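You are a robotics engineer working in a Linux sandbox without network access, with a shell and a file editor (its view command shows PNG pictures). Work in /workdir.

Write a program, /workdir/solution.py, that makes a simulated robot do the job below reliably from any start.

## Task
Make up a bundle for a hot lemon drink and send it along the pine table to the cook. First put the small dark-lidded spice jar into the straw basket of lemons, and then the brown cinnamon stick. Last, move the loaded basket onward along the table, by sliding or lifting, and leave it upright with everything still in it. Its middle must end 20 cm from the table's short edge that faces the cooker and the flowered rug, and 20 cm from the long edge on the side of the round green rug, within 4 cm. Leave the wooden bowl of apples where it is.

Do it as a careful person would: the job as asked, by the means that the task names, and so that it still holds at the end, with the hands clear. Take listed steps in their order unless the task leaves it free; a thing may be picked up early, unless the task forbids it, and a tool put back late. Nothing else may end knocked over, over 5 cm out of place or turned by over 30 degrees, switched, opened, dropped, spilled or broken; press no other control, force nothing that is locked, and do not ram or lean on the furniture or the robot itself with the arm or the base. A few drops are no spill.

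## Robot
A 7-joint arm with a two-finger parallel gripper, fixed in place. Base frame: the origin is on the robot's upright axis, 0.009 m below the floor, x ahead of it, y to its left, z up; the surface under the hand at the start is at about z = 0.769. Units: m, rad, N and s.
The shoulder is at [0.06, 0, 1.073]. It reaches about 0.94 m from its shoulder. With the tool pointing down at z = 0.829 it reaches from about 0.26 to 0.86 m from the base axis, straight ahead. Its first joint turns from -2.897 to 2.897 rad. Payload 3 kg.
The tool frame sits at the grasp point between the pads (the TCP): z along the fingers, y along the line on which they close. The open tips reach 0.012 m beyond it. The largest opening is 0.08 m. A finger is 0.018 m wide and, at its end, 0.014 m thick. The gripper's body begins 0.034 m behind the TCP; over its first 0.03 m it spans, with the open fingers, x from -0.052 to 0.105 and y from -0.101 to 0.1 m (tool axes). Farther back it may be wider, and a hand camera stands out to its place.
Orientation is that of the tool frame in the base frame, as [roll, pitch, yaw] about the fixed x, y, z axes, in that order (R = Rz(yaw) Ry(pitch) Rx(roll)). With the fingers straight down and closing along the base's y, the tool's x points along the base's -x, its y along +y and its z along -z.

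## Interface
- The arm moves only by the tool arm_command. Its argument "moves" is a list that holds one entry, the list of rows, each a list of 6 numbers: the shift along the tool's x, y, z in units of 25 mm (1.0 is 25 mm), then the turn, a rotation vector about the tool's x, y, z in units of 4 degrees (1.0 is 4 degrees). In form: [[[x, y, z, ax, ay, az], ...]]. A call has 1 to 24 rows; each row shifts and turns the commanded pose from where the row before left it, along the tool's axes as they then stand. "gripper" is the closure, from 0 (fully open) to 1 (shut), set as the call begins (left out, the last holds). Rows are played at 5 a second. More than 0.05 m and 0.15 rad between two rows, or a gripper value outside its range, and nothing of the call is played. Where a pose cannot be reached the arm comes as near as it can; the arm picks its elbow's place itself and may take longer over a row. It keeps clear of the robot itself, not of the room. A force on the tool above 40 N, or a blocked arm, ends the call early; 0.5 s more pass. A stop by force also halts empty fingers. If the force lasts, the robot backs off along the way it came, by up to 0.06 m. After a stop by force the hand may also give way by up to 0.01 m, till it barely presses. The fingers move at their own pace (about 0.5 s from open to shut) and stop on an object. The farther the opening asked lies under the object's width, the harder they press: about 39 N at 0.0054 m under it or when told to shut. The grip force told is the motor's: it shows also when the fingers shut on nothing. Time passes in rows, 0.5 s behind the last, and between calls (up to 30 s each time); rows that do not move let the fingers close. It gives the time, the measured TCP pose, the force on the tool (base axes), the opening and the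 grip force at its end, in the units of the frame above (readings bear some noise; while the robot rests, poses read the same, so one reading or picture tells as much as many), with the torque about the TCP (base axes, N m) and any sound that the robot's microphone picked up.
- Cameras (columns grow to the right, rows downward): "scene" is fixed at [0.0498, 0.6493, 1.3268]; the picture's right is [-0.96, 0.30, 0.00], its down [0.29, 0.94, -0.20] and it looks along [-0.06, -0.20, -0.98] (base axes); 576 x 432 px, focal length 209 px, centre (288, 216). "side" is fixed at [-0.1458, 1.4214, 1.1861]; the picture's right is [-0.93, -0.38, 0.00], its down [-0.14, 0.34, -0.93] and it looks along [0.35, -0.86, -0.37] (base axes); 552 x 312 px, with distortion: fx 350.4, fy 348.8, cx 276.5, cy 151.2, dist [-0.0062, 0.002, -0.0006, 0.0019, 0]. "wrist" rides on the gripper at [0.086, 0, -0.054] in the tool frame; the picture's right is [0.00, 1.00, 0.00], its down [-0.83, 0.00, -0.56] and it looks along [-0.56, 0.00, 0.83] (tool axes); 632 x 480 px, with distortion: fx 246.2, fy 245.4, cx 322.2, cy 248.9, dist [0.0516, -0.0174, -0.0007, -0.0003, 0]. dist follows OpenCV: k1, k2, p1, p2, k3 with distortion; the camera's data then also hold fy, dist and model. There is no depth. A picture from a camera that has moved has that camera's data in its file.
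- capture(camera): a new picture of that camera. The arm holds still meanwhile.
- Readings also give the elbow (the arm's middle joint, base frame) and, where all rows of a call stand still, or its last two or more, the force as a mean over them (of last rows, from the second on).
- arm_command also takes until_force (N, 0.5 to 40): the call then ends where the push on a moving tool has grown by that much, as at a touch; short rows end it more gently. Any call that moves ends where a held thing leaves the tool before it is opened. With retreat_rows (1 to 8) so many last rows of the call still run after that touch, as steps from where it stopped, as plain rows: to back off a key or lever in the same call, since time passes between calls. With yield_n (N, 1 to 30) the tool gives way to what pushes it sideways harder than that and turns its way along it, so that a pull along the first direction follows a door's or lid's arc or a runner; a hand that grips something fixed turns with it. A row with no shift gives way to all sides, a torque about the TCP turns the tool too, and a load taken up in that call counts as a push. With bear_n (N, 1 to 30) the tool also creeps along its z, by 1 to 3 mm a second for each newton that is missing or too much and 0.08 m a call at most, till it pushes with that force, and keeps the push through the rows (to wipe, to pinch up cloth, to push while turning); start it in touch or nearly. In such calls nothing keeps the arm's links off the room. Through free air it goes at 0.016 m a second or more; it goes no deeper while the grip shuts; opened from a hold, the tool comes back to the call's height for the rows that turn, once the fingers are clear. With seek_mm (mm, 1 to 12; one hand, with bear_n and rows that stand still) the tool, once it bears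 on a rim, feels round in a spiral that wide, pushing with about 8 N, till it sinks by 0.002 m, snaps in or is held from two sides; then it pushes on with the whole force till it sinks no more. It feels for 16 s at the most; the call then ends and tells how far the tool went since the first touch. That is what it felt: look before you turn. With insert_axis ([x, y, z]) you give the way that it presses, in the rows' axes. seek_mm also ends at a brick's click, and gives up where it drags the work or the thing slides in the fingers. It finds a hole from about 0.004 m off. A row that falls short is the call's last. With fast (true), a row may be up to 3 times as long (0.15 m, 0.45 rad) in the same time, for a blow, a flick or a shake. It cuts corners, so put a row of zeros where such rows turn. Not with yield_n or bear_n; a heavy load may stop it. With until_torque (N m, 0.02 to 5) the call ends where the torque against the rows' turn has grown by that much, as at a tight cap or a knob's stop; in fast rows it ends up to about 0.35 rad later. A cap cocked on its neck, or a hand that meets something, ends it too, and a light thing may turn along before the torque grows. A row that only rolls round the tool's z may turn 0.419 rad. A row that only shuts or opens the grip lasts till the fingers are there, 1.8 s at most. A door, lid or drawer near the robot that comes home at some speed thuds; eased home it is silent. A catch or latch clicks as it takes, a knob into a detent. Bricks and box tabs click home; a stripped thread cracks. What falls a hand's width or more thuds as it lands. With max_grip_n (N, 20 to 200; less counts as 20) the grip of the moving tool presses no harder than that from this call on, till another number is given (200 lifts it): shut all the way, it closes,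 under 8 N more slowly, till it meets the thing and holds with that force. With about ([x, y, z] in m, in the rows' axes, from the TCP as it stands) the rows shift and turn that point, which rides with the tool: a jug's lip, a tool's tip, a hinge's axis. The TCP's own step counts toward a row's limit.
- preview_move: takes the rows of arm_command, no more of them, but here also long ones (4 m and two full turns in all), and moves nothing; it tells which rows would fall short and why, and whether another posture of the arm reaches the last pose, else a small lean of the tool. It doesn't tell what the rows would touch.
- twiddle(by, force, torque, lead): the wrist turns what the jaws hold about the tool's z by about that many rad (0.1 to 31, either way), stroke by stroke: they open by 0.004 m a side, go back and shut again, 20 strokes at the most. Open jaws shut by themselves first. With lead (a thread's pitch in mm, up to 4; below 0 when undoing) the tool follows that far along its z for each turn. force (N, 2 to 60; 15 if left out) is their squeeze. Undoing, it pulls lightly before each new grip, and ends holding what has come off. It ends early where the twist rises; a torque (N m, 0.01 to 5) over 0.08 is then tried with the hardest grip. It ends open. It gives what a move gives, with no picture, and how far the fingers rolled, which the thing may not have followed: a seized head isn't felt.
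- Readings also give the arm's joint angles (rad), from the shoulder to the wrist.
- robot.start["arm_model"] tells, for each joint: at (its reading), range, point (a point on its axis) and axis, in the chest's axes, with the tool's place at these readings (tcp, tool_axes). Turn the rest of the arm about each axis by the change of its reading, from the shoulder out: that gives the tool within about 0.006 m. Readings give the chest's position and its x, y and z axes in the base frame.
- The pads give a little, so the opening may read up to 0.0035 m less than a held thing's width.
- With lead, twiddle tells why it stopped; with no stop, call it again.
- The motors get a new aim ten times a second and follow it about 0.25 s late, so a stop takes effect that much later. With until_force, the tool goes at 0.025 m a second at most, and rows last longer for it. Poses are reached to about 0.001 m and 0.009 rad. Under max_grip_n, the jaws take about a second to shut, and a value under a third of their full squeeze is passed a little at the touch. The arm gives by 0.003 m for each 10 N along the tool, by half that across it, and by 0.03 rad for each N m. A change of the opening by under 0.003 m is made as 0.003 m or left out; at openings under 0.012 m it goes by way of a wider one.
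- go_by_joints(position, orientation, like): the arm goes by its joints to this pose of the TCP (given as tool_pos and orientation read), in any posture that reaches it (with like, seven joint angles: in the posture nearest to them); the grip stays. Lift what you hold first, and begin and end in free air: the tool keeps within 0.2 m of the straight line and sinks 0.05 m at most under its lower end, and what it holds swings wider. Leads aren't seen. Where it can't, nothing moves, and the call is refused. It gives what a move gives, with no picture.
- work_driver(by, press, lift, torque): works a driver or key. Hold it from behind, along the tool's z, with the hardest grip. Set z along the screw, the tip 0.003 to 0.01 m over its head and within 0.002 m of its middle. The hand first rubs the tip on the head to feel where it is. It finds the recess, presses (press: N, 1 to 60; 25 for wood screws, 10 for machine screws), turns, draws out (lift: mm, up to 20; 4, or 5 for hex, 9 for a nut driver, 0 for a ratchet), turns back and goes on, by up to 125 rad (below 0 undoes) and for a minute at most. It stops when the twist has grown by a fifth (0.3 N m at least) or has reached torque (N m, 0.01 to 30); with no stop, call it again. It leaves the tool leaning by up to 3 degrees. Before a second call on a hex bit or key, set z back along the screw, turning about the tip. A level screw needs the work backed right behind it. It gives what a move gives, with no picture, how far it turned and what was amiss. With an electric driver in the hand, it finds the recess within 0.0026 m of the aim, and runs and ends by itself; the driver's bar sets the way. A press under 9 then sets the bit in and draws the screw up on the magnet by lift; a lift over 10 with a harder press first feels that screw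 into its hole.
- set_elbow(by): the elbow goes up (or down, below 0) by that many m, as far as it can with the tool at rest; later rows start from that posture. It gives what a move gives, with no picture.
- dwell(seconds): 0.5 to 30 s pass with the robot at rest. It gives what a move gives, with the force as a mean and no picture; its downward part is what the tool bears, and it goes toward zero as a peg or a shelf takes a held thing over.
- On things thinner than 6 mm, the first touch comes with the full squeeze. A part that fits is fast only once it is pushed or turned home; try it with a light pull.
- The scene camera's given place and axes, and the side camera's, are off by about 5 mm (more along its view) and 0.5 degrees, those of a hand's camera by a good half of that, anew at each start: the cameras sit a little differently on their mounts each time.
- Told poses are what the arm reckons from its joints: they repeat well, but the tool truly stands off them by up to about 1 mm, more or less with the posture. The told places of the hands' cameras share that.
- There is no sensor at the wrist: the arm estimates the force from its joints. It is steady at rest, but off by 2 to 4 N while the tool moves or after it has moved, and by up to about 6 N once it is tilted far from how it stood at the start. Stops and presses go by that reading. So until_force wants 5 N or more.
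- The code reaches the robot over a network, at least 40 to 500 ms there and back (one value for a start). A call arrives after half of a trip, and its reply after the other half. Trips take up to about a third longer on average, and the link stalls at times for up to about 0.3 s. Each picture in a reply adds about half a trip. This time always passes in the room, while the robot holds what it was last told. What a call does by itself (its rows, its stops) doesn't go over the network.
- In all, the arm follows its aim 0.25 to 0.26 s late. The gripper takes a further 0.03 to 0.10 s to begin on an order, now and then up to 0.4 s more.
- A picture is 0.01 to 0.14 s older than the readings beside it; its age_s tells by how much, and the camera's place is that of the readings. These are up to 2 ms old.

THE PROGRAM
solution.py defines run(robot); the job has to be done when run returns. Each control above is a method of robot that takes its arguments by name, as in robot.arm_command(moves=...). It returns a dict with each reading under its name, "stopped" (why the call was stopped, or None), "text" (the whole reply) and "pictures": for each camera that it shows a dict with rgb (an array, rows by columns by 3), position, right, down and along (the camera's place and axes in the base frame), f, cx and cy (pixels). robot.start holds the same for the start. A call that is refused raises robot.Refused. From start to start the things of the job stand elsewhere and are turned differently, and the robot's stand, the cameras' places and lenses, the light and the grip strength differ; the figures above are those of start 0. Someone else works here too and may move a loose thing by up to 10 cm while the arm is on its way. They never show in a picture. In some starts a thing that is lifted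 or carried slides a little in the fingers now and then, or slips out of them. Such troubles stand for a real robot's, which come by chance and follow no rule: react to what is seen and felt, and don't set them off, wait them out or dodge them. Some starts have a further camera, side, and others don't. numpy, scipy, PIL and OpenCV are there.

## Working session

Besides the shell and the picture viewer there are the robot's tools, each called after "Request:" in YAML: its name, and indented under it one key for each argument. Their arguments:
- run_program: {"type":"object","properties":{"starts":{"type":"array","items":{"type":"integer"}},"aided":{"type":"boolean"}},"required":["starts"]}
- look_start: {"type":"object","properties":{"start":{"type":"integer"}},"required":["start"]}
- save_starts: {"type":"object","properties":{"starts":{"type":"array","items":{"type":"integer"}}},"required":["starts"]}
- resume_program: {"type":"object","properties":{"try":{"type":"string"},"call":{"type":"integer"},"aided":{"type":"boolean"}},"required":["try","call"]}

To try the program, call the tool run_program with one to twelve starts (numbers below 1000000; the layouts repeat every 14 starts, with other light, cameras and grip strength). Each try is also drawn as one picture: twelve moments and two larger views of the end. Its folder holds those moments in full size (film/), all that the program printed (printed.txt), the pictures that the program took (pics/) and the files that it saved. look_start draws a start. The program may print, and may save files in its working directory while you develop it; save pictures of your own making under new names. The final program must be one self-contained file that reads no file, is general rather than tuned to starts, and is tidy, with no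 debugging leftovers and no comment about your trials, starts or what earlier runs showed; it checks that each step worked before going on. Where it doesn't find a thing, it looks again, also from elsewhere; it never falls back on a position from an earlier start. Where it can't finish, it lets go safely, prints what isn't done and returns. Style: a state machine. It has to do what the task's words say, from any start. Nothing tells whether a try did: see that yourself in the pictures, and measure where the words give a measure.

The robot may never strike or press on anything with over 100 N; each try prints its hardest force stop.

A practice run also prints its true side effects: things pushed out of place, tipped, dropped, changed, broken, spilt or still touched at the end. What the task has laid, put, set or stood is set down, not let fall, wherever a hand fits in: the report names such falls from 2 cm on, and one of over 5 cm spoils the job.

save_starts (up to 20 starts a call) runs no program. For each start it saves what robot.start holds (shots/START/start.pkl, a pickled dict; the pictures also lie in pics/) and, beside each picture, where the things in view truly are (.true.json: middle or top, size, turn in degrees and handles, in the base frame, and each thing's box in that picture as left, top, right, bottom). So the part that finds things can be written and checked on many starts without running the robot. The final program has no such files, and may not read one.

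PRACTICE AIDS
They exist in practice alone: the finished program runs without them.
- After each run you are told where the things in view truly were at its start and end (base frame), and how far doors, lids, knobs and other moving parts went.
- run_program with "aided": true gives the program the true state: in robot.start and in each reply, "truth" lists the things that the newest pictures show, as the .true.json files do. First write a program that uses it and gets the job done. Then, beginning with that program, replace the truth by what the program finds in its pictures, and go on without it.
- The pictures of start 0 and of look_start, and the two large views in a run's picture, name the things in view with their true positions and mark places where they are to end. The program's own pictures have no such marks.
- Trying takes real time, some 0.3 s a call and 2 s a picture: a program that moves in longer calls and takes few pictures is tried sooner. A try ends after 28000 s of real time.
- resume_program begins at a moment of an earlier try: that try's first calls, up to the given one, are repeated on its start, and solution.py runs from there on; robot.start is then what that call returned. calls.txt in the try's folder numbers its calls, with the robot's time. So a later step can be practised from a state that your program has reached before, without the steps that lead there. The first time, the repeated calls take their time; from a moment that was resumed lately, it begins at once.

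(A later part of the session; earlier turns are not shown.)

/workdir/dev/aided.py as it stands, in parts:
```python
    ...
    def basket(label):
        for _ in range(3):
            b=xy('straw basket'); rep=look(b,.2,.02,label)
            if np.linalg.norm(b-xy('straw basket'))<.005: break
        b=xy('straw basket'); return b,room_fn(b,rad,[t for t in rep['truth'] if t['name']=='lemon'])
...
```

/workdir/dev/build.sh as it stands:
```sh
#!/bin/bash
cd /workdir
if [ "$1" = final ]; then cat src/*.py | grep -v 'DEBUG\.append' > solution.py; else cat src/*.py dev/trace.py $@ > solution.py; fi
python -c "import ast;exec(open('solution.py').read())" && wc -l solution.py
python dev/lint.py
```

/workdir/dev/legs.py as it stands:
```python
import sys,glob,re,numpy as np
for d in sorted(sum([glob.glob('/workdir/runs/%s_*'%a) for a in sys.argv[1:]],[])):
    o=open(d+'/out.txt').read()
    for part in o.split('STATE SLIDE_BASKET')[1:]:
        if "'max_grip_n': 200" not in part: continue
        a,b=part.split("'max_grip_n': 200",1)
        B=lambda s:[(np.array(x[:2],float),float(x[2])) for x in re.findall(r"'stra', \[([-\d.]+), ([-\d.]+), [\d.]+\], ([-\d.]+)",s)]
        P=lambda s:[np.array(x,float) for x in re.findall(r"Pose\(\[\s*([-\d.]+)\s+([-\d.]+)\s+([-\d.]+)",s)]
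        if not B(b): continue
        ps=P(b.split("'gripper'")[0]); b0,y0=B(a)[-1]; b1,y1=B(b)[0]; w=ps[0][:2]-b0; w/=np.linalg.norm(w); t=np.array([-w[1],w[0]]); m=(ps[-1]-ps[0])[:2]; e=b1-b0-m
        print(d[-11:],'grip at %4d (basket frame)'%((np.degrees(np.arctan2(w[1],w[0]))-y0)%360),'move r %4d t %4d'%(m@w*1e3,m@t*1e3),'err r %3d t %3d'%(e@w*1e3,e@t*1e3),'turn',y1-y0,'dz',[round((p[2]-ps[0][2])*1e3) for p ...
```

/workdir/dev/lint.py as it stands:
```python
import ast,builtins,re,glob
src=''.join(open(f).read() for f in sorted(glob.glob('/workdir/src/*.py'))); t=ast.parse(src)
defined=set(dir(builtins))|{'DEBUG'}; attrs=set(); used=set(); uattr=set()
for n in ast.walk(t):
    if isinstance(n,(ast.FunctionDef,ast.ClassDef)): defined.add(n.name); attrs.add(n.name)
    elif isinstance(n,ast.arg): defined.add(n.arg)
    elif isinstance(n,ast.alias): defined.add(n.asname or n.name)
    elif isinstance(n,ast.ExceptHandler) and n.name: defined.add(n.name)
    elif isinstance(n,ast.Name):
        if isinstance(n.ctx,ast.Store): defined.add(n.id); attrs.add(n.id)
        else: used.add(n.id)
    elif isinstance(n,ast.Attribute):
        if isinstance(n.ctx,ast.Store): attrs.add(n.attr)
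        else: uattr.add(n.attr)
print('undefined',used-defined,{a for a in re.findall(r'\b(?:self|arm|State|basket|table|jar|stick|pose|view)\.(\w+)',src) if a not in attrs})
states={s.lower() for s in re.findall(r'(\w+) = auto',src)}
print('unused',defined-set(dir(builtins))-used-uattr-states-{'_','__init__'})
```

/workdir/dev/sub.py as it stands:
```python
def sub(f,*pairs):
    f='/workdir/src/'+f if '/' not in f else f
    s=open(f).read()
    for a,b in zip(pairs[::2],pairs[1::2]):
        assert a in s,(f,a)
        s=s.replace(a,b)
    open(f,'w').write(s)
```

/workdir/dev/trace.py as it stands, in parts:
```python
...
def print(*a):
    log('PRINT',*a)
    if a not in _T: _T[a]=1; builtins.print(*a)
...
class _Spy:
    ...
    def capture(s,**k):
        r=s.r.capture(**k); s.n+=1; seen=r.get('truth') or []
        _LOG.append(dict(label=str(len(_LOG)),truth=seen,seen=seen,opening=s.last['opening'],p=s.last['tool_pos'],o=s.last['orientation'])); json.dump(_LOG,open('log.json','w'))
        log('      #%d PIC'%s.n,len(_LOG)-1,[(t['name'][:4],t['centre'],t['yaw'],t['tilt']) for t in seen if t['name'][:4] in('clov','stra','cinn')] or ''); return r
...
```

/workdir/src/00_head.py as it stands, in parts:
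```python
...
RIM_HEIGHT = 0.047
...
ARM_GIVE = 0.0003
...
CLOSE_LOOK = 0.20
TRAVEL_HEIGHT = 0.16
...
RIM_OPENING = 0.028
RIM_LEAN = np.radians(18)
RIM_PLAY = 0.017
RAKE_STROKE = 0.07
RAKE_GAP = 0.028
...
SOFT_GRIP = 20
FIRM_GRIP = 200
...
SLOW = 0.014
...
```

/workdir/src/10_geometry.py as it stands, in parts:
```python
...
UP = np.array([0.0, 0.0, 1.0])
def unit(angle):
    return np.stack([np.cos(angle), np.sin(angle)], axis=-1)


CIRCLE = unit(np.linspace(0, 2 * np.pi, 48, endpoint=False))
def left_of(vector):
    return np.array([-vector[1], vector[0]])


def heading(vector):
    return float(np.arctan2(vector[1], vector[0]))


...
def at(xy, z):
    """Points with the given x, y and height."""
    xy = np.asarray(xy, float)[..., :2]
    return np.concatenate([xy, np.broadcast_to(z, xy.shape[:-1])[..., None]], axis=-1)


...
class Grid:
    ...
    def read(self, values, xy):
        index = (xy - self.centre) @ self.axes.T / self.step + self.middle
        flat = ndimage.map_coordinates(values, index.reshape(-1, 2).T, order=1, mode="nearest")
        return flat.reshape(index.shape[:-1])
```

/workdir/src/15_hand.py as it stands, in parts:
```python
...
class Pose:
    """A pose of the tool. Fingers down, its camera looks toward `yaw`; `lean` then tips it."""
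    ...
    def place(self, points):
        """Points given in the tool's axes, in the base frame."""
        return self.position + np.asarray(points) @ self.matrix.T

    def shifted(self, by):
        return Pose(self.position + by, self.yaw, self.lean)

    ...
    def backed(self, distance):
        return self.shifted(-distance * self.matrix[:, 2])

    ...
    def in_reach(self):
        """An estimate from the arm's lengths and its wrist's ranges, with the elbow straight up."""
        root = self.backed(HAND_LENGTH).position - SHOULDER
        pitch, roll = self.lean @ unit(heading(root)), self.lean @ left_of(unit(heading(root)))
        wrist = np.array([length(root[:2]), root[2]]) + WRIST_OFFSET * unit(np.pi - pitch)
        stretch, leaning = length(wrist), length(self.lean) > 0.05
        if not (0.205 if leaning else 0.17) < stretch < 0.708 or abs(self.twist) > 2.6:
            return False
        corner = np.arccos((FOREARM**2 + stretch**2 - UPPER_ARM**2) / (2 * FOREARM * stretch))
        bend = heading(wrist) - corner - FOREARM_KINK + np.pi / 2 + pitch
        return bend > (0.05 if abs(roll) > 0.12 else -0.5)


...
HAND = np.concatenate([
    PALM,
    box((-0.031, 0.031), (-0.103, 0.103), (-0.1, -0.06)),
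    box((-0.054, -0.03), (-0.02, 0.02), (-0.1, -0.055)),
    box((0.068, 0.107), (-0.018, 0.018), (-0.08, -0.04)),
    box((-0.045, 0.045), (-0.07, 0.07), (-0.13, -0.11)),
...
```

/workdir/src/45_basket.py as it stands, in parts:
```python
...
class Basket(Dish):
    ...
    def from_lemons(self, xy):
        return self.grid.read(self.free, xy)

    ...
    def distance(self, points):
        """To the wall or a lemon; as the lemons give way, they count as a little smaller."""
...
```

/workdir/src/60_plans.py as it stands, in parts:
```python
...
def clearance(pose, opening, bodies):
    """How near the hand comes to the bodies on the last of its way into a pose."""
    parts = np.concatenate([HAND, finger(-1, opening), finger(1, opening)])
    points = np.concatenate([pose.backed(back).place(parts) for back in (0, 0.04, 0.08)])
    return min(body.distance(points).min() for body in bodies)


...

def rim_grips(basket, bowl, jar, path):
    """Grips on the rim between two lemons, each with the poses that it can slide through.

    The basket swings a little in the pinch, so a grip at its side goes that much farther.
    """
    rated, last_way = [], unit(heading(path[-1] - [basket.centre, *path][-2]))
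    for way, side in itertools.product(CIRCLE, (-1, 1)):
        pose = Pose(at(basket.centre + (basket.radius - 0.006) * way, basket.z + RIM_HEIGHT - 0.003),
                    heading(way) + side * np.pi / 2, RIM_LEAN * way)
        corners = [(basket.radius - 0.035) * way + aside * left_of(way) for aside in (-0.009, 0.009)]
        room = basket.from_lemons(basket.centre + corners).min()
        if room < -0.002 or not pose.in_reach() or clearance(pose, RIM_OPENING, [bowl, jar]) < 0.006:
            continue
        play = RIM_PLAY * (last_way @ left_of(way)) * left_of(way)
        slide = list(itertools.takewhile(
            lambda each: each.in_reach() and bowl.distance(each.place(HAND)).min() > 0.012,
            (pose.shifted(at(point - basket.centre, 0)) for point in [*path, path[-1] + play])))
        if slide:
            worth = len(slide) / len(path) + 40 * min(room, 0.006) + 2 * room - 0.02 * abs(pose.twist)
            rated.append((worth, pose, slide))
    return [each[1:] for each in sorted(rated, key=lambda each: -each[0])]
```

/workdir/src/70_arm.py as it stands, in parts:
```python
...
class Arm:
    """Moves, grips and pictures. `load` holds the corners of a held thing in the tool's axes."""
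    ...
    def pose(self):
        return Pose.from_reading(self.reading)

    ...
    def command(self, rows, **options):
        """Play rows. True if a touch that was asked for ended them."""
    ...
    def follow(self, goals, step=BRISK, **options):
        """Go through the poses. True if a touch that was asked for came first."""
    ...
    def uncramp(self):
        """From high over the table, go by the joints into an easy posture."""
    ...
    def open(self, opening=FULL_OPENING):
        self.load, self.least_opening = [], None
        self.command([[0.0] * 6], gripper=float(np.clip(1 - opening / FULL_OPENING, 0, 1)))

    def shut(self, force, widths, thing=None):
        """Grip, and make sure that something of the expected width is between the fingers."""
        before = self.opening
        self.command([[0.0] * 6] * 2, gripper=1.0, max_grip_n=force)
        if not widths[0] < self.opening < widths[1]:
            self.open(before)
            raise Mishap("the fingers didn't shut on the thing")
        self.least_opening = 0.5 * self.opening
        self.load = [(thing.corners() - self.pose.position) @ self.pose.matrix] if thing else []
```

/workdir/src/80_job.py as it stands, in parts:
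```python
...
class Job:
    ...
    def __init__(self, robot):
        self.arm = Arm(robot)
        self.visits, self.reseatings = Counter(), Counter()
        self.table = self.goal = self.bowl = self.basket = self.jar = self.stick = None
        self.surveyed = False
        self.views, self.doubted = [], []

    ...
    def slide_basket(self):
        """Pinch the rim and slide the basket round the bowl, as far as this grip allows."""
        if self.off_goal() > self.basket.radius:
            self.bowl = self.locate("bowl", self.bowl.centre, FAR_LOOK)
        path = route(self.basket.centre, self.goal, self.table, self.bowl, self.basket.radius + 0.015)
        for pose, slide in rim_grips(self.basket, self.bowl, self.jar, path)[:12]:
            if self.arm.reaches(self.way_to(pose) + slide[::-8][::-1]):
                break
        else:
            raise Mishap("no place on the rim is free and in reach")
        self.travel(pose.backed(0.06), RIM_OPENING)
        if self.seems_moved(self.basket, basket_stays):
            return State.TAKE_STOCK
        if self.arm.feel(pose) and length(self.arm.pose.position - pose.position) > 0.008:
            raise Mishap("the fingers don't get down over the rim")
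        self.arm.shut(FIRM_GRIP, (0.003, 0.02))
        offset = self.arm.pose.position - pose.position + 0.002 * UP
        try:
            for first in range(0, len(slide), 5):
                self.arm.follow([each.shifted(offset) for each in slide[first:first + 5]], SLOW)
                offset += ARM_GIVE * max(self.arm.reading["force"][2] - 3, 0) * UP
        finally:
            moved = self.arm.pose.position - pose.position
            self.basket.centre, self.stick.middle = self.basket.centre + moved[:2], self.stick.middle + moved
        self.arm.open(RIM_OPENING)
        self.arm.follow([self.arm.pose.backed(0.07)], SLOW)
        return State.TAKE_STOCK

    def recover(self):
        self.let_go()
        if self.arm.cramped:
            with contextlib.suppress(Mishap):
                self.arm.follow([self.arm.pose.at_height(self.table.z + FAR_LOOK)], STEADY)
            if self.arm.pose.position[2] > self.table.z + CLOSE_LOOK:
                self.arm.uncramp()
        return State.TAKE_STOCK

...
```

```bash
cd /workdir && awk '/STATE SLIDE/{p=1} p' runs/014_start106/out.txt | grep -B2 -A10 max_grip | cut -c1-150; cat > dev/stage_slide.py <<'E'


def run(robot):
    arm=Arm(robot); p0=arm.pose
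    W=np.array(WAY); W=W-W[0]
    pts=[a+(b-a)*k/5 for a,b in zip(W,W[1:]) for k in range(1,6)]
    def state():
        T={}
        for c in('wrist','scene'):
            for t in robot.capture(camera=c)['truth']: T[t['name'],tuple(t['size'])]=t
            x=[T[k] for k in sorted(T) if k[0]=='lemon']
            if len(x)==5: break
        b=[t for k,t in T.items() if k[0]=='straw basket'][0]
        return {tuple(t['size']):(complex(*t['centre'][:2])-complex(*b['centre'][:2]))*np.exp(-1j*np.radians(b['yaw'])) for t in x},[t['tilt'] for t in x],b
    arm.shut(FIRM_GRIP,(0.003,.02)); base=arm.pose.position-p0.position
    a=state()
    for lift,step,chunk in VARIANTS:
        for P in (pts,pts[-2::-1]+[W[0]]):
            offset=base+lift*UP; F=[];Z=[]
            for first in range(0,len(P),chunk):
                arm.follow([p0.shifted(at(q,0)+offset) for q in P[first:first+chunk]],step)
                offset=offset+ARM_GIVE*max(arm.reading['force'][2]-6,0)*UP
                F.append(round(arm.reading['force'][2])); Z.append(round((arm.pose.position-p0.position-base)[2]*1e3))
            b=state()
            builtins.print(lift,step,chunk,'moved',[round(abs(b[0][k]-a[0][k])*1e3) for k in b[0] if k in a[0]],max(b[1]),'yaw',b[2]['yaw'],'Fz',min(F),max(F),'z',min(Z),max(Z)); a=b
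    arm.open(RIM_OPENING); arm.follow([arm.pose.backed(.07)],SLOW)
E
```

```text
    find_basket Dish([ 0.4621 -0.5832] r0.115) [0.46] 0.2s
      #135 13 {'until_force': 7} Pose([ 0.3931 -0.6686  0.8024] y-37 tw-19 l18) F [1.3, -0.1, 0.3] q [-0.6  1.   0.8  1.3] o 0.028 0.0  
      #136 2 {'gripper': 1.0, 'max_grip_n': 200} Pose([ 0.3935 -0.6692  0.8033] y-37 tw-19 l17) F [2.0, 0.8, 2.1] q [-0.6  1.   0.8  1.3] o 0.0076 42.
      #137 10  Pose([ 0.3177 -0.5742  0.8034] y-38 tw-17 l18) F [0.5, -0.3, -6.6] q [-0.7  1.7  0.9  1.1] o 0.0076 42.8  
      #138 10  Pose([ 0.287  -0.4572  0.8095] y-37 tw-19 l19) F [-1.4, 0.4, -4.5] q [-0.7  2.2  0.9  0.9] o 0.0075 42.8  
      #139 10  Pose([ 0.3143 -0.339   0.8047] y-37 tw-29 l18) F [0.5, 0.1, -5.9] q [-0.7  2.5  0.9  0.7] o 0.0075 42.5  
      #140 10  Pose([ 0.3898 -0.2429  0.8047] y-37 tw-46 l18) F [0.2, -1.2, -7.0] q [-0.6  2.6  1.   0.6] o 0.0075 42.9  
      #141 10  Pose([ 0.4934 -0.1789  0.8044] y-38 tw-60 l18) F [-1.0, -1.1, -5.5] q [-0.5  2.4  1.1  0.5] o 0.0075 43.4  
      #142 10  Pose([ 0.5991 -0.1161  0.8053] y-38 tw-71 l18) F [0.1, 0.3, -5.9] q [-0.4  2.2  1.1  0.6] o 0.0075 42.9  
      #143 5  Pose([ 0.6411 -0.0984  0.805 ] y-37 tw-73 l18) F [1.5, 0.3, -5.0] q [-0.4  2.1  1.   0.6] o 0.0075 43.0  
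      #144 1 {'gripper': 0.65} Pose([ 0.6414 -0.0984  0.8061] y-37 tw-73 l18) F [0.7, -1.2, 0.1] q [-0.4  2.1  1.   0.6] o 0.0275 0.1  
      #145 6  Pose([ 0.6278 -0.1149  0.8726] y-37 tw-71 l18) F [0.1, -0.8, 0.4] q [-0.5  2.1  0.8  0.7] o 0.0275 0.0  
STATE TAKE_STOCK 227.9
```

```bash
cd /workdir && cat > dev/stage_p.py <<'E'

WAY=[(.3935,-.6692),(.3177,-.5742),(.287,-.4572),(.3143,-.339),(.3898,-.2429),(.4934,-.1789),(.5991,-.1161)]
VARIANTS=[(-.002,.014,5),(0,.007,3),(.002,.007,3),(.002,.014,5),(.008,.014,5),(0,.014,2)]
E
dev/build.sh dev/stage_p.py dev/stage_slide.py
```

```text
1714 solution.py
undefined set() set()
unused set()
```

Request:
resume_program:
  try: "014_start106"
  call: 135
  aided: true

```text
start 106: the program ran to its end; ended at 496 s after 135 calls; force stops 0; side effects: none; picture: runs/015_start106/film.png
truly, at the start (base frame, m): cloves jar middle [0.351, -0.285, 0.802], turned -174.0 degrees; straw basket middle [0.463, -0.58, 0.784], turned -45.0 degrees; cinnamon quill middle [0.206, -0.243, 0.766], turned -36.0 degrees; pine table top [0.397, -0.275, 0.76], turned -45.0 degrees; lemon middle [0.432, -0.524, 0.789], turned 174.0 degrees; lemon middle [0.401, -0.592, 0.79], turned -114.0 degrees; lemon middle [0.505, -0.534, 0.79], turned 102.0 degrees; lemon middle [0.454, -0.643, 0.792], turned -42.0 degrees
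truly, at the end (base frame, m): cloves jar middle [0.456, -0.586, 0.807], turned 179.0 degrees; straw basket middle [0.449, -0.575, 0.784], turned -37.0 degrees; cinnamon quill middle [0.414, -0.544, 0.77], turned -100.0 degrees; pine table top [0.397, -0.275, 0.76], turned -45.0 degrees; lemon middle [0.45, -0.643, 0.792], turned -39.0 degrees; lemon middle [0.395, -0.6, 0.79], turned -100.0 degrees; lemon middle [0.502, -0.599, 0.79], turned 64.0 degrees; lemon middle [0.446, -0.513, 0.789], turned 141.0 degrees; lemon middle [0.501, -0.531, 0.79], turned 102.0 degrees; red apple middle [0.591, -0.402, 0.828], turned -135.0 degrees; teak fruit bowl middle [0.626, -0.367, 0.804], turned -45.0 degrees; red apple middle [0.671, -0.388, 0.826], turned -25.0 degrees; red apple middle [0.622, -0.316, 0.826], turned 95.0 degrees
-0.002 0.014 5 moved [1, 1, 1, 1] 2 yaw -37.0 Fz -3 6 z -1 0
-0.002 0.014 5 moved [1, 0, 0, 1] 4 yaw -37.0 Fz -6 15 z -1 4
0 0.007 3 moved [1, 0, 1, 1] 3 yaw -37.0 Fz -7 -4 z -1 0
0 0.007 3 moved [0, 1, 1, 0] 3 yaw -37.0 Fz -7 -1 z 0 1
0.002 0.007 3 moved [1, 1, 0, 1] 3 yaw -38.0 Fz -7 -5 z 1 3
0.002 0.007 3 moved [1, 1, 1, 0] 3 yaw -37.0 Fz -8 -5 z 1 3
0.002 0.014 5 moved [1, 1, 1, 1] 3 yaw -37.0 Fz -8 -6 z 1 3
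0.002 0.014 5 moved [1, 0, 0, 0] 3 yaw -37.0 Fz -7 -6 z 1 3
0.008 0.014 5 moved [0, 1, 1, 1] 2 yaw -37.0 Fz -7 -5 z 7 8
0.008 0.014 5 moved [1, 1, 1, 1] 2 yaw -37.0 Fz -7 -5 z 7 9
0 0.014 2 moved [0, 0, 0, 1] 2 yaw -37.0 Fz -6 3 z 0 0
0 0.014 2 moved [1, 1, 1, 1] 3 yaw -37.0 Fz -6 3 z 0 0
```

```bash
cd /workdir && python dev/legs.py 014; python dev/legs.py 013; cat > dev/stage_slide.py <<'E'


def run(robot):
    arm=Arm(robot); p0=arm.pose; A={}
    def state(tag):
        T={}
        for c in('wrist','scene'):
            for t in robot.capture(camera=c)['truth']: T[t['name'],tuple(t['centre'])]=t
        x=[t for k,t in T.items() if k[0]=='lemon']; b=[t for k,t in T.items() if k[0]=='straw basket'][0]
        z=np.array([(complex(*t['centre'][:2])-complex(*b['centre'][:2]))*np.exp(-1j*np.radians(b['yaw'])) for t in x]); A.setdefault('z',z)
        builtins.print(tag,'moved',np.round(abs(z[:,None]-A['z']).min(axis=1)*1e3).astype(int),'yaw',b['yaw'],'tilt',b['tilt'],b['centre'],'o',arm.opening,arm.reading['grasp_force'],'F',arm.reading['force'],'M',arm.reading['moment'])
    state('before')
    for kw in STEPS:
        arm.command([[0.0]*6]*2,**kw); state(kw)
    arm.open(RIM_OPENING); state('open'); arm.follow([arm.pose.backed(.07)],SLOW)
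STEPS=[dict(gripper=1.0,max_grip_n=f) for f in (20,26,33,200)]
E
dev/build.sh dev/stage_slide.py
```

```text
14_start100 grip at  191 (basket frame) move r  256 t -272 err r   5 t  14 turn -7.0 dz [0, 0, 0, 2]
14_start100 grip at  212 (basket frame) move r -228 t -318 err r   2 t -20 turn 10.0 dz [0, 7, 2, 2]
14_start100 grip at  194 (basket frame) move r   -5 t   51 err r   5 t   3 turn -2.0 dz [0]
14_start100 grip at  197 (basket frame) move r   -7 t  -38 err r   5 t   1 turn -1.0 dz [0]
14_start101 grip at  193 (basket frame) move r  243 t -287 err r   1 t   9 turn -5.0 dz [0, -1, 0, 3]
14_start101 grip at  211 (basket frame) move r -222 t -305 err r   3 t -21 turn 11.0 dz [2, 6, 3, 2]
14_start101 grip at  194 (basket frame) move r   -6 t   50 err r   2 t   5 turn -3.0 dz [0]
14_start102 grip at  271 (basket frame) move r -581 t -226 err r   7 t  -1 turn 1.0 dz [0, 5, 2, 2, 2, 2, 2]
14_start103 grip at  270 (basket frame) move r -569 t -232 err r   8 t   0 turn 1.0 dz [0, 5, 2, 1, 2, 2, 1]
14_start104 grip at  278 (basket frame) move r -528 t -185 err r   7 t -13 turn 8.0 dz [0, 5, 1, 3, 1, 3]
14_start104 grip at  195 (basket frame) move r  -61 t  -66 err r   5 t   5 turn -3.0 dz [0]
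14_start105 grip at  278 (basket frame) move r -548 t -173 err r   8 t -12 turn 7.0 dz [0, 6, 2, 2, 2, 2]
14_start105 grip at  186 (basket frame) move r  -48 t  -69 err r   5 t  19 turn -10.0 dz [0]
14_start106 grip at  277 (basket frame) move r -602 t -155 err r   5 t -13 turn 8.0 dz [0, 6, 1, 1, 1, 2, 2]
14_start107 grip at  274 (basket frame) move r -592 t -171 err r   8 t  -9 turn 5.0 dz [0, 6, 2, 2, 1, 1, 2]
14_start108 grip at  276 (basket frame) move r -597 t -171 err r   8 t -13 turn 7.0 dz [0, 5, 2, 2, 1, 2, 3]
14_start109 grip at  193 (basket frame) move r  247 t -304 err r   4 t  11 turn -6.0 dz [0, 0, 0, 1]
14_start109 grip at  213 (basket frame) move r -222 t -284 err r   4 t -22 turn 12.0 dz [1, 4, 4, 2]
14_start109 grip at  192 (basket frame) move r   -7 t   54 err r   5 t   8 turn -5.0 dz [0]
14_start109 grip at  191 (basket frame) move r   -3 t  -46 err r   4 t  14 turn -7.0 dz [0]
14_start110 grip at  271 (basket frame) move r -580 t -216 err r   5 t   0 turn 1.0 dz [0, 5, 2, 2, 2, 3, 1]
14_start111 grip at  268 (basket frame) move r -571 t -242 err r   4 t   0 turn 0.0 dz [0, 5, 2, 1, 2, 1, 3]
013_start19 grip at  270 (basket frame) move r -574 t -230 err r   6 t   0 turn 0.0 dz [0, 6, 2, 1, 2, 1, 3]
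/013_start2 grip at  190 (basket frame) move r  258 t -271 err r   4 t  13 turn -7.0 dz [0, 0, 4, 2]
/013_start2 grip at  279 (basket frame) move r -367 t   91 err r   2 t -19 turn 10.0 dz [1, 5, 2, 3]
013_start21 grip at  263 (basket frame) move r -545 t -299 err r   8 t  15 turn -8.0 dz [1, 5, 2, 2, 1, 3, 2]
013_start21 grip at  263 (basket frame) move r   -2 t  -33 err r   5 t  14 turn -7.0 dz [0]
013_start26 grip at  270 (basket frame) move r -572 t -224 err r   1 t   0 turn 1.0 dz [1, 5, 1, 2, 3, 2, 3]
013_start27 grip at  269 (basket frame) move r -575 t -229 err r   3 t   0 turn 0.0 dz [0, 4, 2, 2, 2, 1, 3]
013_start33 grip at  271 (basket frame) move r -583 t -222 err r   4 t   1 turn 1.0 dz [0, 6, 6, 6, 6, 6, 6]
013_start35 grip at  263 (basket frame) move r -544 t -288 err r   8 t  15 turn -7.0 dz [0, 4, 2, 2, 1, 2, 2]
013_start35 grip at  262 (basket frame) move r   -2 t  -34 err r   3 t  16 turn -9.0 dz [0]
013_start41 grip at  270 (basket frame) move r -576 t -232 err r   4 t   0 turn 0.0 dz [0, 5, 2, 1, 2, 2, 1]
013_start47 grip at  271 (basket frame) move r -573 t -221 err r   8 t   0 turn 1.0 dz [0, 5, 2, 1, 2, 2, 3]
/013_start5 grip at  270 (basket frame) move r -572 t -226 err r   7 t   0 turn 1.0 dz [0, 5, 2, 2, 2, 3, 2]
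1701 solution.py
undefined set() set()
unused set()
```

Request:
resume_program:
  try: "014_start106"
  call: 135
  aided: true

```text
start 106: the program crashed; ended at 205 s after 1 calls; force stops 0; side effects: none; picture: runs/016_start106/film.png
truly, at the start (base frame, m): cloves jar middle [0.351, -0.285, 0.802], turned -174.0 degrees; straw basket middle [0.463, -0.58, 0.784], turned -45.0 degrees; cinnamon quill middle [0.206, -0.243, 0.766], turned -36.0 degrees; pine table top [0.397, -0.275, 0.76], turned -45.0 degrees; lemon middle [0.432, -0.524, 0.789], turned 174.0 degrees; lemon middle [0.401, -0.592, 0.79], turned -114.0 degrees; lemon middle [0.505, -0.534, 0.79], turned 102.0 degrees; lemon middle [0.454, -0.643, 0.792], turned -42.0 degrees
truly, at the end (base frame, m): cloves jar middle [0.464, -0.588, 0.807], turned 176.0 degrees; straw basket middle [0.463, -0.58, 0.784], turned -45.0 degrees; cinnamon quill middle [0.428, -0.542, 0.77], turned -106.0 degrees; pine table top [0.397, -0.275, 0.76], turned -45.0 degrees; lemon middle [0.454, -0.643, 0.792], turned -42.0 degrees; lemon middle [0.403, -0.598, 0.79], turned -104.0 degrees; lemon middle [0.52, -0.606, 0.79], turned 30.0 degrees; lemon middle [0.457, -0.511, 0.789], turned 139.0 degrees; lemon middle [0.511, -0.535, 0.79], turned 104.0 degrees; red apple middle [0.591, -0.402, 0.828], turned -135.0 degrees; teak fruit bowl middle [0.626, -0.367, 0.804], turned -45.0 degrees; red apple middle [0.671, -0.388, 0.826], turned -25.0 degrees; red apple middle [0.622, -0.316, 0.826], turned 95.0 degrees
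Traceback (most recent call last):
  File "solution.py", line 1697, in run
    state('before')
    ~~~~~^^^^^^^^^^
  File "solution.py", line 1693, in state
    for t in robot.capture(camera=c)['truth']: T[t['name'],tuple(t['centre'])]=t
                                                                 ~^^^^^^^^^^
KeyError: 'centre'
```

```bash
cd /workdir && sed -i "s/tuple(t\['centre'\])\]=t/tuple(t.get('centre',()))]=t/" dev/stage_slide.py && dev/build.sh dev/stage_slide.py
```

```text
1701 solution.py
undefined set() set()
unused set()
```

Request:
resume_program:
  try: "014_start106"
  call: 135
  aided: true

```text
start 106: the program ran to its end; ended at 218 s after 18 calls; force stops 0; side effects: none; picture: runs/017_start106/film.png
truly, at the start (base frame, m): cloves jar middle [0.351, -0.285, 0.802], turned -174.0 degrees; straw basket middle [0.463, -0.58, 0.784], turned -45.0 degrees; cinnamon quill middle [0.206, -0.243, 0.766], turned -36.0 degrees; pine table top [0.397, -0.275, 0.76], turned -45.0 degrees; lemon middle [0.432, -0.524, 0.789], turned 174.0 degrees; lemon middle [0.401, -0.592, 0.79], turned -114.0 degrees; lemon middle [0.505, -0.534, 0.79], turned 102.0 degrees; lemon middle [0.454, -0.643, 0.792], turned -42.0 degrees
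truly, at the end (base frame, m): cloves jar middle [0.453, -0.583, 0.807], turned -177.0 degrees; straw basket middle [0.45, -0.576, 0.784], turned -38.0 degrees; cinnamon quill middle [0.411, -0.542, 0.77], turned -99.0 degrees; pine table top [0.397, -0.275, 0.76], turned -45.0 degrees; lemon middle [0.45, -0.639, 0.792], turned -35.0 degrees; lemon middle [0.393, -0.6, 0.79], turned -97.0 degrees; lemon middle [0.51, -0.594, 0.79], turned 37.0 degrees; lemon middle [0.436, -0.507, 0.789], turned 147.0 degrees; lemon middle [0.492, -0.524, 0.79], turned 112.0 degrees; red apple middle [0.591, -0.402, 0.828], turned -135.0 degrees; teak fruit bowl middle [0.626, -0.367, 0.804], turned -45.0 degrees; red apple middle [0.671, -0.388, 0.826], turned -25.0 degrees; red apple middle [0.622, -0.316, 0.826], turned 95.0 degrees
before moved [0 0 0 0 0] yaw -45.0 tilt 0 [0.463, -0.58, 0.784] o 0.028 0.1 F [1.3, -0.1, 0.3] M [-0.22, -0.05, 0.04]
{'gripper': 1.0, 'max_grip_n': 20} moved [1 1 1 1 2 1] yaw -38.0 tilt 0 [0.451, -0.576, 0.784] o 0.0081 29.2 F [0.2, 0.6, 3.2] M [-0.38, 0.06, -0.07]
{'gripper': 1.0, 'max_grip_n': 26} moved [1 2 2 2 2] yaw -38.0 tilt 0 [0.45, -0.576, 0.784] o 0.0081 28.9 F [0.3, 0.2, 2.9] M [-0.37, 0.09, -0.07]
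{'gripper': 1.0, 'max_grip_n': 33} moved [2 1 2 1 2] yaw -38.0 tilt 0 [0.45, -0.577, 0.785] o 0.0079 34.1 F [-0.3, 2.1, 2.6] M [-0.61, 0.01, -0.05]
{'gripper': 1.0, 'max_grip_n': 200} moved [2 1 2 1 2] yaw -38.0 tilt 0 [0.45, -0.577, 0.785] o 0.0079 33.6 F [1.0, -0.1, 2.7] M [-0.62, 0.07, -0.05]
open moved [1 1 1 1 1] yaw -38.0 tilt 0 [0.45, -0.576, 0.784] o 0.0279 0.0 F [0.5, 0.2, 0.5] M [-0.28, -0.13, 0.02]
```

```bash
cd /workdir/dev && python - <<'E'
from sub import sub
sub('15_hand.py','''        pitch, roll = self.lean @ unit(heading(root)), self.lean @ left_of(unit(heading(root)))
''','''        pitch = self.lean @ unit(heading(root))
''','''        return bend > (0.05 if abs(roll) > 0.12 else -0.5)''','''        return bend > 0.05 or not leaning''')
sub('00_head.py','RIM_PLAY = 0.017\n','RIM_DRAW = 0.005\n')
s=open('/workdir/src/60_plans.py').read()
a=s.index('def rim_grips')
s=s[:a]+'''def rim_grips(basket, bowl, jar, path, last_grip):
    """Grips on the rim between two lemons, each with the poses that it can slide through.

    A pinch draws the basket a little toward it and turns it square to the fingers. So a grip
    from the same side as the last one is the most exact.
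    """
    rated, z = [], basket.z + RIM_HEIGHT - 0.003
    for way, side in itertools.product(CIRCLE, (-np.pi / 2, np.pi / 2)):
        rim = basket.centre + basket.radius * way
        pose = Pose(at(rim - 0.006 * way, z), heading(way) + side, RIM_LEAN * way)
        room = basket.from_lemons(rim - 0.035 * way + np.outer([-0.009, 0.009], left_of(way))).min()
        if room < -0.002 or clearance(pose, RIM_OPENING, [bowl, jar]) < 0.006:
            continue
        slide = list(itertools.takewhile(
            lambda each: each.in_reach() and bowl.distance(each.place(HAND)).min() > 0.012,
            (pose.shifted(at(point - basket.centre - RIM_DRAW * way, 0)) for point in path)))
        if slide and pose.in_reach():
            worth = len(slide) / len(path) + 40 * min(room, 0.006) + 2 * room
            same = last_grip is not None and np.allclose(pose.lean, last_grip.lean)
            rated.append((worth + 0.15 * same - 0.02 * abs(pose.twist), pose, slide))
    return [each[1:] for each in sorted(rated, key=lambda each: -each[0])]


'''
open('/workdir/src/60_plans.py','w').write(s)
sub('80_job.py','rim_grips(self.basket, self.bowl, self.jar, path)[:12]','rim_grips(self.basket, self.bowl, self.jar, path, self.rim_grip)[:12]',
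'''        self.arm.shut(FIRM_GRIP, (0.003, 0.02))
''','''        self.arm.shut(FIRM_GRIP, (0.003, 0.02))
        self.rim_grip = pose
''','''        self.surveyed = False
''','''        self.surveyed, self.rim_grip = False, None
''','''> self.table.z + CLOSE_LOOK:
                self.arm.uncramp()''','''> self.table.z + TRAVEL_HEIGHT + 0.015:
                self.arm.uncramp()''')
sub('70_arm.py','''        self.command([[0.0] * 6] * 2, gripper=1.0, max_grip_n=force)
''','''        self.command([[0.0] * 6] * 2, gripper=1.0, max_grip_n=SOFT_GRIP)
        if force > SOFT_GRIP:
            self.command([[0.0] * 6] * 2, gripper=1.0, max_grip_n=force)
''','''"""Grip, and make sure that something of the expected width is between the fingers."""''','''"""Close gently, squeeze, and make sure that the fingers hold something of the right width."""''')
E
cd .. && dev/build.sh && python dev/tr.py
```

```text
1688 solution.py
undefined set() set()
unused set()
stick Counter({0: 85, 2: 43, 1: 32})
jar Counter({0: 83, 1: 54, 2: 23})
```

View /workdir/tmp/a.png

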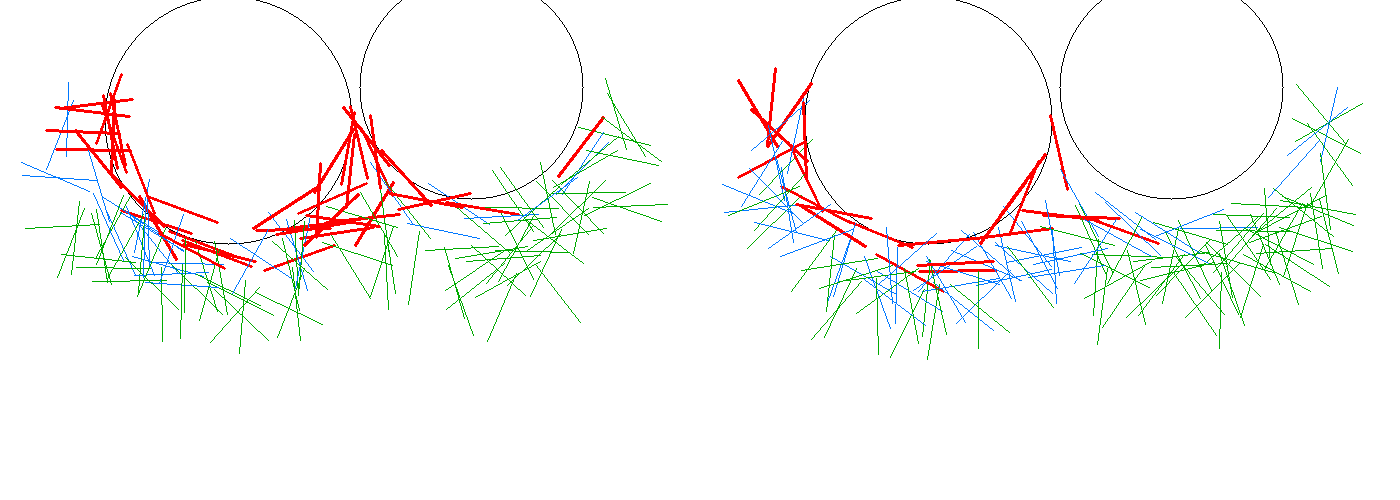

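Request:
run_program:
  starts: [100,101,106,109,112,113,114,115,118,119]
  aided: true

```text
start 100: the program ran to its end; ended at 246 s after 159 calls; force stops 0; side effects: none; picture: runs/018_start100/film.png
truly, at the start (base frame, m): cloves jar middle [0.419, 0.454, 0.809], turned -102.0 degrees; straw basket middle [0.576, 0.577, 0.792], turned 49.0 degrees; cinnamon quill middle [0.369, 0.324, 0.772], turned -15.0 degrees; pine table top [0.278, 0.489, 0.766], turned 49.0 degrees; red apple middle [0.302, 0.717, 0.833], turned -171.0 degrees; red apple middle [0.39, 0.692, 0.835], turned -41.0 degrees; teak fruit bowl middle [0.352, 0.725, 0.81], turned 49.0 degrees; red apple middle [0.37, 0.771, 0.833], turned 69.0 degrees; lemon middle [0.521, 0.542, 0.796], turned -92.0 degrees
truly, at the end (base frame, m): cloves jar middle [-0.006, 0.785, 0.813], turned -98.0 degrees; straw basket middle [-0.015, 0.778, 0.792], turned 56.0 degrees; cinnamon quill middle [-0.038, 0.73, 0.777], turned -2.0 degrees; pine table top [0.278, 0.489, 0.766], turned 49.0 degrees; lemon middle [-0.072, 0.747, 0.796], turned -102.0 degrees; lemon middle [-0.069, 0.814, 0.798], turned -157.0 degrees; lemon middle [0.02, 0.725, 0.797], turned -1.0 degrees; lemon middle [0.051, 0.784, 0.799], turned 59.0 degrees; lemon middle [0.001, 0.843, 0.797], turned 131.0 degrees; red apple middle [0.302, 0.717, 0.833], turned -171.0 degrees; teak fruit bowl middle [0.352, 0.725, 0.81], turned 49.0 degrees; red apple middle [0.37, 0.771, 0.833], turned 69.0 degrees
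The jar and the stick are in the basket, which stands 0.5 cm from the cook's place.

start 101: the program ran to its end; ended at 194 s after 139 calls; force stops 0; side effects: none; picture: runs/018_start101/film.png
truly, at the start (base frame, m): cloves jar middle [0.58, 0.233, 0.799], turned 18.0 degrees; straw basket middle [0.566, 0.552, 0.781], turned 47.0 degrees; cinnamon quill middle [0.135, 0.406, 0.762], turned 147.0 degrees; pine table top [0.265, 0.473, 0.756], turned 47.0 degrees
truly, at the end (base frame, m): cloves jar middle [-0.022, 0.766, 0.803], turned 46.0 degrees; straw basket middle [-0.026, 0.765, 0.781], turned 52.0 degrees; cinnamon quill middle [-0.055, 0.718, 0.766], turned -9.0 degrees; pine table top [0.265, 0.473, 0.756], turned 47.0 degrees; lemon middle [-0.091, 0.744, 0.786], turned -125.0 degrees; lemon middle [-0.079, 0.801, 0.787], turned -159.0 degrees; lemon middle [0.002, 0.709, 0.787], turned -5.0 degrees; lemon middle [-0.009, 0.825, 0.786], turned 128.0 degrees; lemon middle [0.037, 0.765, 0.788], turned 55.0 degrees; red apple middle [0.296, 0.699, 0.823], turned -173.0 degrees; teak fruit bowl middle [0.346, 0.706, 0.8], turned 47.0 degrees; red apple middle [0.365, 0.752, 0.823], turned 67.0 degrees
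The jar and the stick are in the basket, which stands 1.2 cm from the cook's place.

start 106: the program ran to its end; ended at 231 s after 143 calls; force stops 0; side effects: none; picture: runs/018_start106/film.png
truly, at the start (base frame, m): cloves jar middle [0.351, -0.285, 0.802], turned -174.0 degrees; straw basket middle [0.463, -0.58, 0.784], turned -45.0 degrees; cinnamon quill middle [0.206, -0.243, 0.766], turned -36.0 degrees; pine table top [0.397, -0.275, 0.76], turned -45.0 degrees; lemon middle [0.432, -0.524, 0.789], turned 174.0 degrees; lemon middle [0.401, -0.592, 0.79], turned -114.0 degrees; lemon middle [0.505, -0.534, 0.79], turned 102.0 degrees; lemon middle [0.454, -0.643, 0.792], turned -42.0 degrees
truly, at the end (base frame, m): cloves jar middle [0.698, -0.004, 0.807], turned -178.0 degrees; straw basket middle [0.694, 0.002, 0.784], turned -38.0 degrees; cinnamon quill middle [0.658, 0.038, 0.77], turned -103.0 degrees; pine table top [0.397, -0.275, 0.76], turned -45.0 degrees; lemon middle [0.678, 0.07, 0.789], turned 140.0 degrees; lemon middle [0.733, 0.054, 0.79], turned 109.0 degrees; lemon middle [0.637, -0.021, 0.79], turned -101.0 degrees; lemon middle [0.755, -0.015, 0.79], turned 37.0 degrees; lemon middle [0.695, -0.06, 0.792], turned -35.0 degrees; red apple middle [0.622, -0.316, 0.826], turned 95.0 degrees; teak fruit bowl middle [0.626, -0.367, 0.804], turned -45.0 degrees; red apple middle [0.671, -0.388, 0.826], turned -25.0 degrees
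TAKE_STOCK: the arm fell short of its aim.
The jar and the stick are in the basket, which stands 1.3 cm from the cook's place.

start 109: the program ran to its end; ended at 442 s after 327 calls; force stops 0; side effects: none; picture: runs/018_start109/film.png
truly, at the start (base frame, m): cloves jar middle [0.618, 0.285, 0.803], turned -69.0 degrees; straw basket middle [0.58, 0.548, 0.786], turned 48.0 degrees; cinnamon quill middle [0.323, 0.311, 0.767], turned -44.0 degrees; pine table top [0.28, 0.463, 0.76], turned 48.0 degrees; lemon middle [0.524, 0.513, 0.791], turned -93.0 degrees; lemon middle [0.596, 0.485, 0.792], turned -21.0 degrees; lemon middle [0.53, 0.589, 0.792], turned -165.0 degrees; red apple middle [0.395, 0.665, 0.829], turned -42.0 degrees; lemon middle [0.645, 0.543, 0.794], turned 51.0 degrees; red apple middle [0.307, 0.691, 0.827], turned -172.0 degrees; lemon middle [0.603, 0.608, 0.792], turned 123.0 degrees
truly, at the end (base frame, m): cloves jar middle [-0.001, 0.763, 0.808], turned -135.0 degrees; straw basket middle [-0.007, 0.758, 0.786], turned 63.0 degrees; cinnamon quill middle [-0.03, 0.71, 0.771], turned 4.0 degrees; pine table top [0.28, 0.463, 0.76], turned 48.0 degrees; lemon middle [-0.069, 0.726, 0.791], turned -110.0 degrees; lemon middle [-0.066, 0.786, 0.792], turned -150.0 degrees; lemon middle [0.031, 0.707, 0.792], turned 3.0 degrees; lemon middle [0.057, 0.771, 0.794], turned 66.0 degrees; lemon middle [0.0, 0.823, 0.792], turned 138.0 degrees; red apple middle [0.307, 0.691, 0.827], turned -172.0 degrees; teak fruit bowl middle [0.357, 0.698, 0.805], turned 48.0 degrees; red apple middle [0.376, 0.744, 0.827], turned 68.0 degrees
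STOW_JAR: the thing slipped out of the fingers.
STAND_JAR_UP: the thing slipped out of the fingers.
The jar and the stick are in the basket, which stands 0.6 cm from the cook's place.

start 112: the program ran to its end; ended at 258 s after 150 calls; force stops 0; side effects: none; picture: runs/018_start112/film.png
truly, at the start (base frame, m): cloves jar middle [0.349, 0.284, 0.812], turned 106.0 degrees; straw basket middle [0.554, 0.556, 0.796], turned 45.0 degrees; cinnamon quill middle [0.038, 0.572, 0.775], turned -116.0 degrees; pine table top [0.25, 0.489, 0.769], turned 45.0 degrees
truly, at the end (base frame, m): cloves jar middle [-0.018, 0.812, 0.817], turned 92.0 degrees; straw basket middle [-0.011, 0.804, 0.796], turned 38.0 degrees; cinnamon quill middle [0.008, 0.752, 0.78], turned -138.0 degrees; pine table top [0.25, 0.489, 0.769], turned 45.0 degrees; lemon middle [-0.075, 0.781, 0.801], turned -103.0 degrees; lemon middle [-0.032, 0.734, 0.801], turned -68.0 degrees; lemon middle [-0.056, 0.856, 0.802], turned -175.0 degrees; lemon middle [0.054, 0.793, 0.803], turned 50.0 degrees; lemon middle [0.022, 0.862, 0.801], turned 113.0 degrees; red apple middle [0.29, 0.714, 0.836], turned -175.0 degrees; teak fruit bowl middle [0.341, 0.719, 0.813], turned 45.0 degrees; red apple middle [0.361, 0.764, 0.836], turned 65.0 degrees
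The jar and the stick are in the basket, which stands 1.3 cm from the cook's place.

start 113: the program ran to its end; ended at 210 s after 151 calls; force stops 0; side effects: none; picture: runs/018_start113/film.png
truly, at the start (base frame, m): cloves jar middle [0.409, 0.405, 0.797], turned 40.0 degrees; straw basket middle [0.596, 0.534, 0.781], turned 45.0 degrees; cinnamon quill middle [0.164, 0.495, 0.761], turned 131.0 degrees; pine table top [0.292, 0.47, 0.755], turned 45.0 degrees; red apple middle [0.334, 0.695, 0.822], turned -175.0 degrees; red apple middle [0.42, 0.664, 0.824], turned -45.0 degrees; teak fruit bowl middle [0.385, 0.699, 0.799], turned 45.0 degrees
truly, at the end (base frame, m): cloves jar middle [0.032, 0.78, 0.802], turned 36.0 degrees; straw basket middle [0.024, 0.778, 0.781], turned 45.0 degrees; cinnamon quill middle [-0.013, 0.745, 0.766], turned 159.0 degrees; pine table top [0.292, 0.47, 0.755], turned 45.0 degrees; lemon middle [-0.047, 0.769, 0.786], turned -132.0 degrees; lemon middle [-0.024, 0.825, 0.787], turned -165.0 degrees; lemon middle [0.041, 0.716, 0.786], turned -16.0 degrees; lemon middle [0.088, 0.771, 0.788], turned 48.0 degrees; lemon middle [0.05, 0.838, 0.786], turned 120.0 degrees; red apple middle [0.334, 0.695, 0.822], turned -175.0 degrees; teak fruit bowl middle [0.385, 0.699, 0.799], turned 45.0 degrees; red apple middle [0.406, 0.744, 0.822], turned 65.0 degrees
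The jar and the stick are in the basket, which stands 0.4 cm from the cook's place.

start 114: the program ran to its end; ended at 266 s after 201 calls; force stops 0; side effects: none; picture: runs/018_start114/film.png
truly, at the start (base frame, m): cloves jar middle [0.419, 0.454, 0.809], turned -102.0 degrees; straw basket middle [0.576, 0.577, 0.792], turned 49.0 degrees; cinnamon quill middle [0.369, 0.324, 0.772], turned -15.0 degrees; pine table top [0.278, 0.489, 0.766], turned 49.0 degrees; lemon middle [0.521, 0.542, 0.796], turned -92.0 degrees; lemon middle [0.593, 0.515, 0.797], turned -20.0 degrees; lemon middle [0.526, 0.617, 0.798], turned -164.0 degrees; red apple middle [0.39, 0.692, 0.835], turned -41.0 degrees; lemon middle [0.642, 0.574, 0.799], turned 52.0 degrees
truly, at the end (base frame, m): cloves jar middle [0.0, 0.78, 0.813], turned -116.0 degrees; straw basket middle [-0.007, 0.775, 0.792], turned 49.0 degrees; cinnamon quill middle [-0.037, 0.731, 0.777], turned -9.0 degrees; pine table top [0.278, 0.489, 0.766], turned 49.0 degrees; lemon middle [-0.069, 0.755, 0.796], turned -113.0 degrees; lemon middle [0.018, 0.719, 0.797], turned -8.0 degrees; lemon middle [-0.057, 0.819, 0.798], turned -163.0 degrees; lemon middle [0.06, 0.773, 0.799], turned 52.0 degrees; lemon middle [0.017, 0.839, 0.797], turned 124.0 degrees; red apple middle [0.302, 0.717, 0.833], turned -171.0 degrees; teak fruit bowl middle [0.352, 0.725, 0.81], turned 49.0 degrees; red apple middle [0.37, 0.771, 0.833], turned 69.0 degrees
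The jar and the stick are in the basket, which stands 0.1 cm from the cook's place.

start 115: the program ran to its end; ended at 216 s after 139 calls; force stops 0; side effects: none; picture: runs/018_start115/film.png
truly, at the start (base frame, m): cloves jar middle [0.58, 0.233, 0.799], turned 18.0 degrees; straw basket middle [0.566, 0.552, 0.781], turned 47.0 degrees; cinnamon quill middle [0.135, 0.406, 0.762], turned 147.0 degrees; pine table top [0.265, 0.473, 0.756], turned 47.0 degrees; lemon middle [0.511, 0.519, 0.786], turned -94.0 degrees; lemon middle [0.581, 0.491, 0.787], turned -22.0 degrees; lemon middle [0.518, 0.592, 0.787], turned -166.0 degrees; red apple middle [0.383, 0.672, 0.825], turned -43.0 degrees
truly, at the end (base frame, m): cloves jar middle [-0.018, 0.767, 0.803], turned 46.0 degrees; straw basket middle [-0.024, 0.765, 0.781], turned 53.0 degrees; cinnamon quill middle [-0.055, 0.72, 0.766], turned -13.0 degrees; pine table top [0.265, 0.473, 0.756], turned 47.0 degrees; lemon middle [-0.087, 0.743, 0.786], turned -122.0 degrees; lemon middle [-0.076, 0.801, 0.787], turned -160.0 degrees; lemon middle [0.002, 0.708, 0.787], turned -4.0 degrees; lemon middle [0.039, 0.765, 0.788], turned 56.0 degrees; lemon middle [-0.007, 0.825, 0.786], turned 128.0 degrees; red apple middle [0.296, 0.699, 0.823], turned -173.0 degrees; teak fruit bowl middle [0.346, 0.706, 0.8], turned 47.0 degrees; red apple middle [0.365, 0.752, 0.823], turned 67.0 degrees
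The jar and the stick are in the basket, which stands 0.9 cm from the cook's place.

start 118: the program ran to its end; ended at 217 s after 140 calls; force stops 0; side effects: none; picture: runs/018_start118/film.png
truly, at the start (base frame, m): cloves jar middle [0.45, -0.196, 0.811], turned 50.0 degrees; straw basket middle [0.727, -0.003, 0.794], turned -1.0 degrees; cinnamon quill middle [0.461, 0.016, 0.775], turned 130.0 degrees; pine table top [0.467, 0.167, 0.768], turned -1.0 degrees; lemon middle [0.691, -0.056, 0.8], turned -70.0 degrees
truly, at the end (base frame, m): cloves jar middle [0.492, 0.579, 0.816], turned 77.0 degrees; straw basket middle [0.497, 0.571, 0.794], turned 0.0 degrees; cinnamon quill middle [0.543, 0.546, 0.779], turned -93.0 degrees; pine table top [0.467, 0.167, 0.768], turned -1.0 degrees; lemon middle [0.435, 0.591, 0.799], turned -141.0 degrees; lemon middle [0.462, 0.519, 0.8], turned -69.0 degrees; lemon middle [0.495, 0.637, 0.8], turned 146.0 degrees; lemon middle [0.526, 0.51, 0.801], turned -17.0 degrees; lemon middle [0.554, 0.606, 0.799], turned 89.0 degrees; red apple middle [0.656, 0.296, 0.835], turned 139.0 degrees; teak fruit bowl middle [0.695, 0.263, 0.813], turned -1.0 degrees; red apple middle [0.742, 0.28, 0.835], turned 19.0 degrees
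The jar and the stick are in the basket, which stands 0.2 cm from the cook's place.

start 119: the program ran to its end; ended at 282 s after 208 calls; force stops 0; side effects: none; picture: runs/018_start119/film.png
truly, at the start (base frame, m): cloves jar middle [0.549, 0.289, 0.799], turned -146.0 degrees; straw basket middle [0.57, 0.535, 0.783], turned 45.0 degrees; cinnamon quill middle [0.163, 0.583, 0.762], turned 120.0 degrees; pine table top [0.266, 0.47, 0.756], turned 45.0 degrees
truly, at the end (base frame, m): cloves jar middle [-0.014, 0.783, 0.804], turned -121.0 degrees; straw basket middle [0.0, 0.78, 0.783], turned 45.0 degrees; cinnamon quill middle [0.039, 0.739, 0.767], turned 38.0 degrees; pine table top [0.266, 0.47, 0.756], turned 45.0 degrees; lemon middle [-0.06, 0.752, 0.788], turned -97.0 degrees; lemon middle [-0.004, 0.714, 0.789], turned -51.0 degrees; lemon middle [-0.048, 0.83, 0.789], turned -171.0 degrees; lemon middle [0.068, 0.78, 0.791], turned 64.0 degrees; lemon middle [0.03, 0.843, 0.788], turned 118.0 degrees; red apple middle [0.308, 0.695, 0.823], turned -175.0 degrees; teak fruit bowl middle [0.358, 0.699, 0.8], turned 45.0 degrees; red apple middle [0.38, 0.744, 0.823], turned 65.0 degrees
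STOW_JAR: the thing slipped out of the fingers.
STOW_STICK: the thing slipped out of the fingers.
The jar and the stick are in the basket, which stands 0.7 cm from the cook's place.
```

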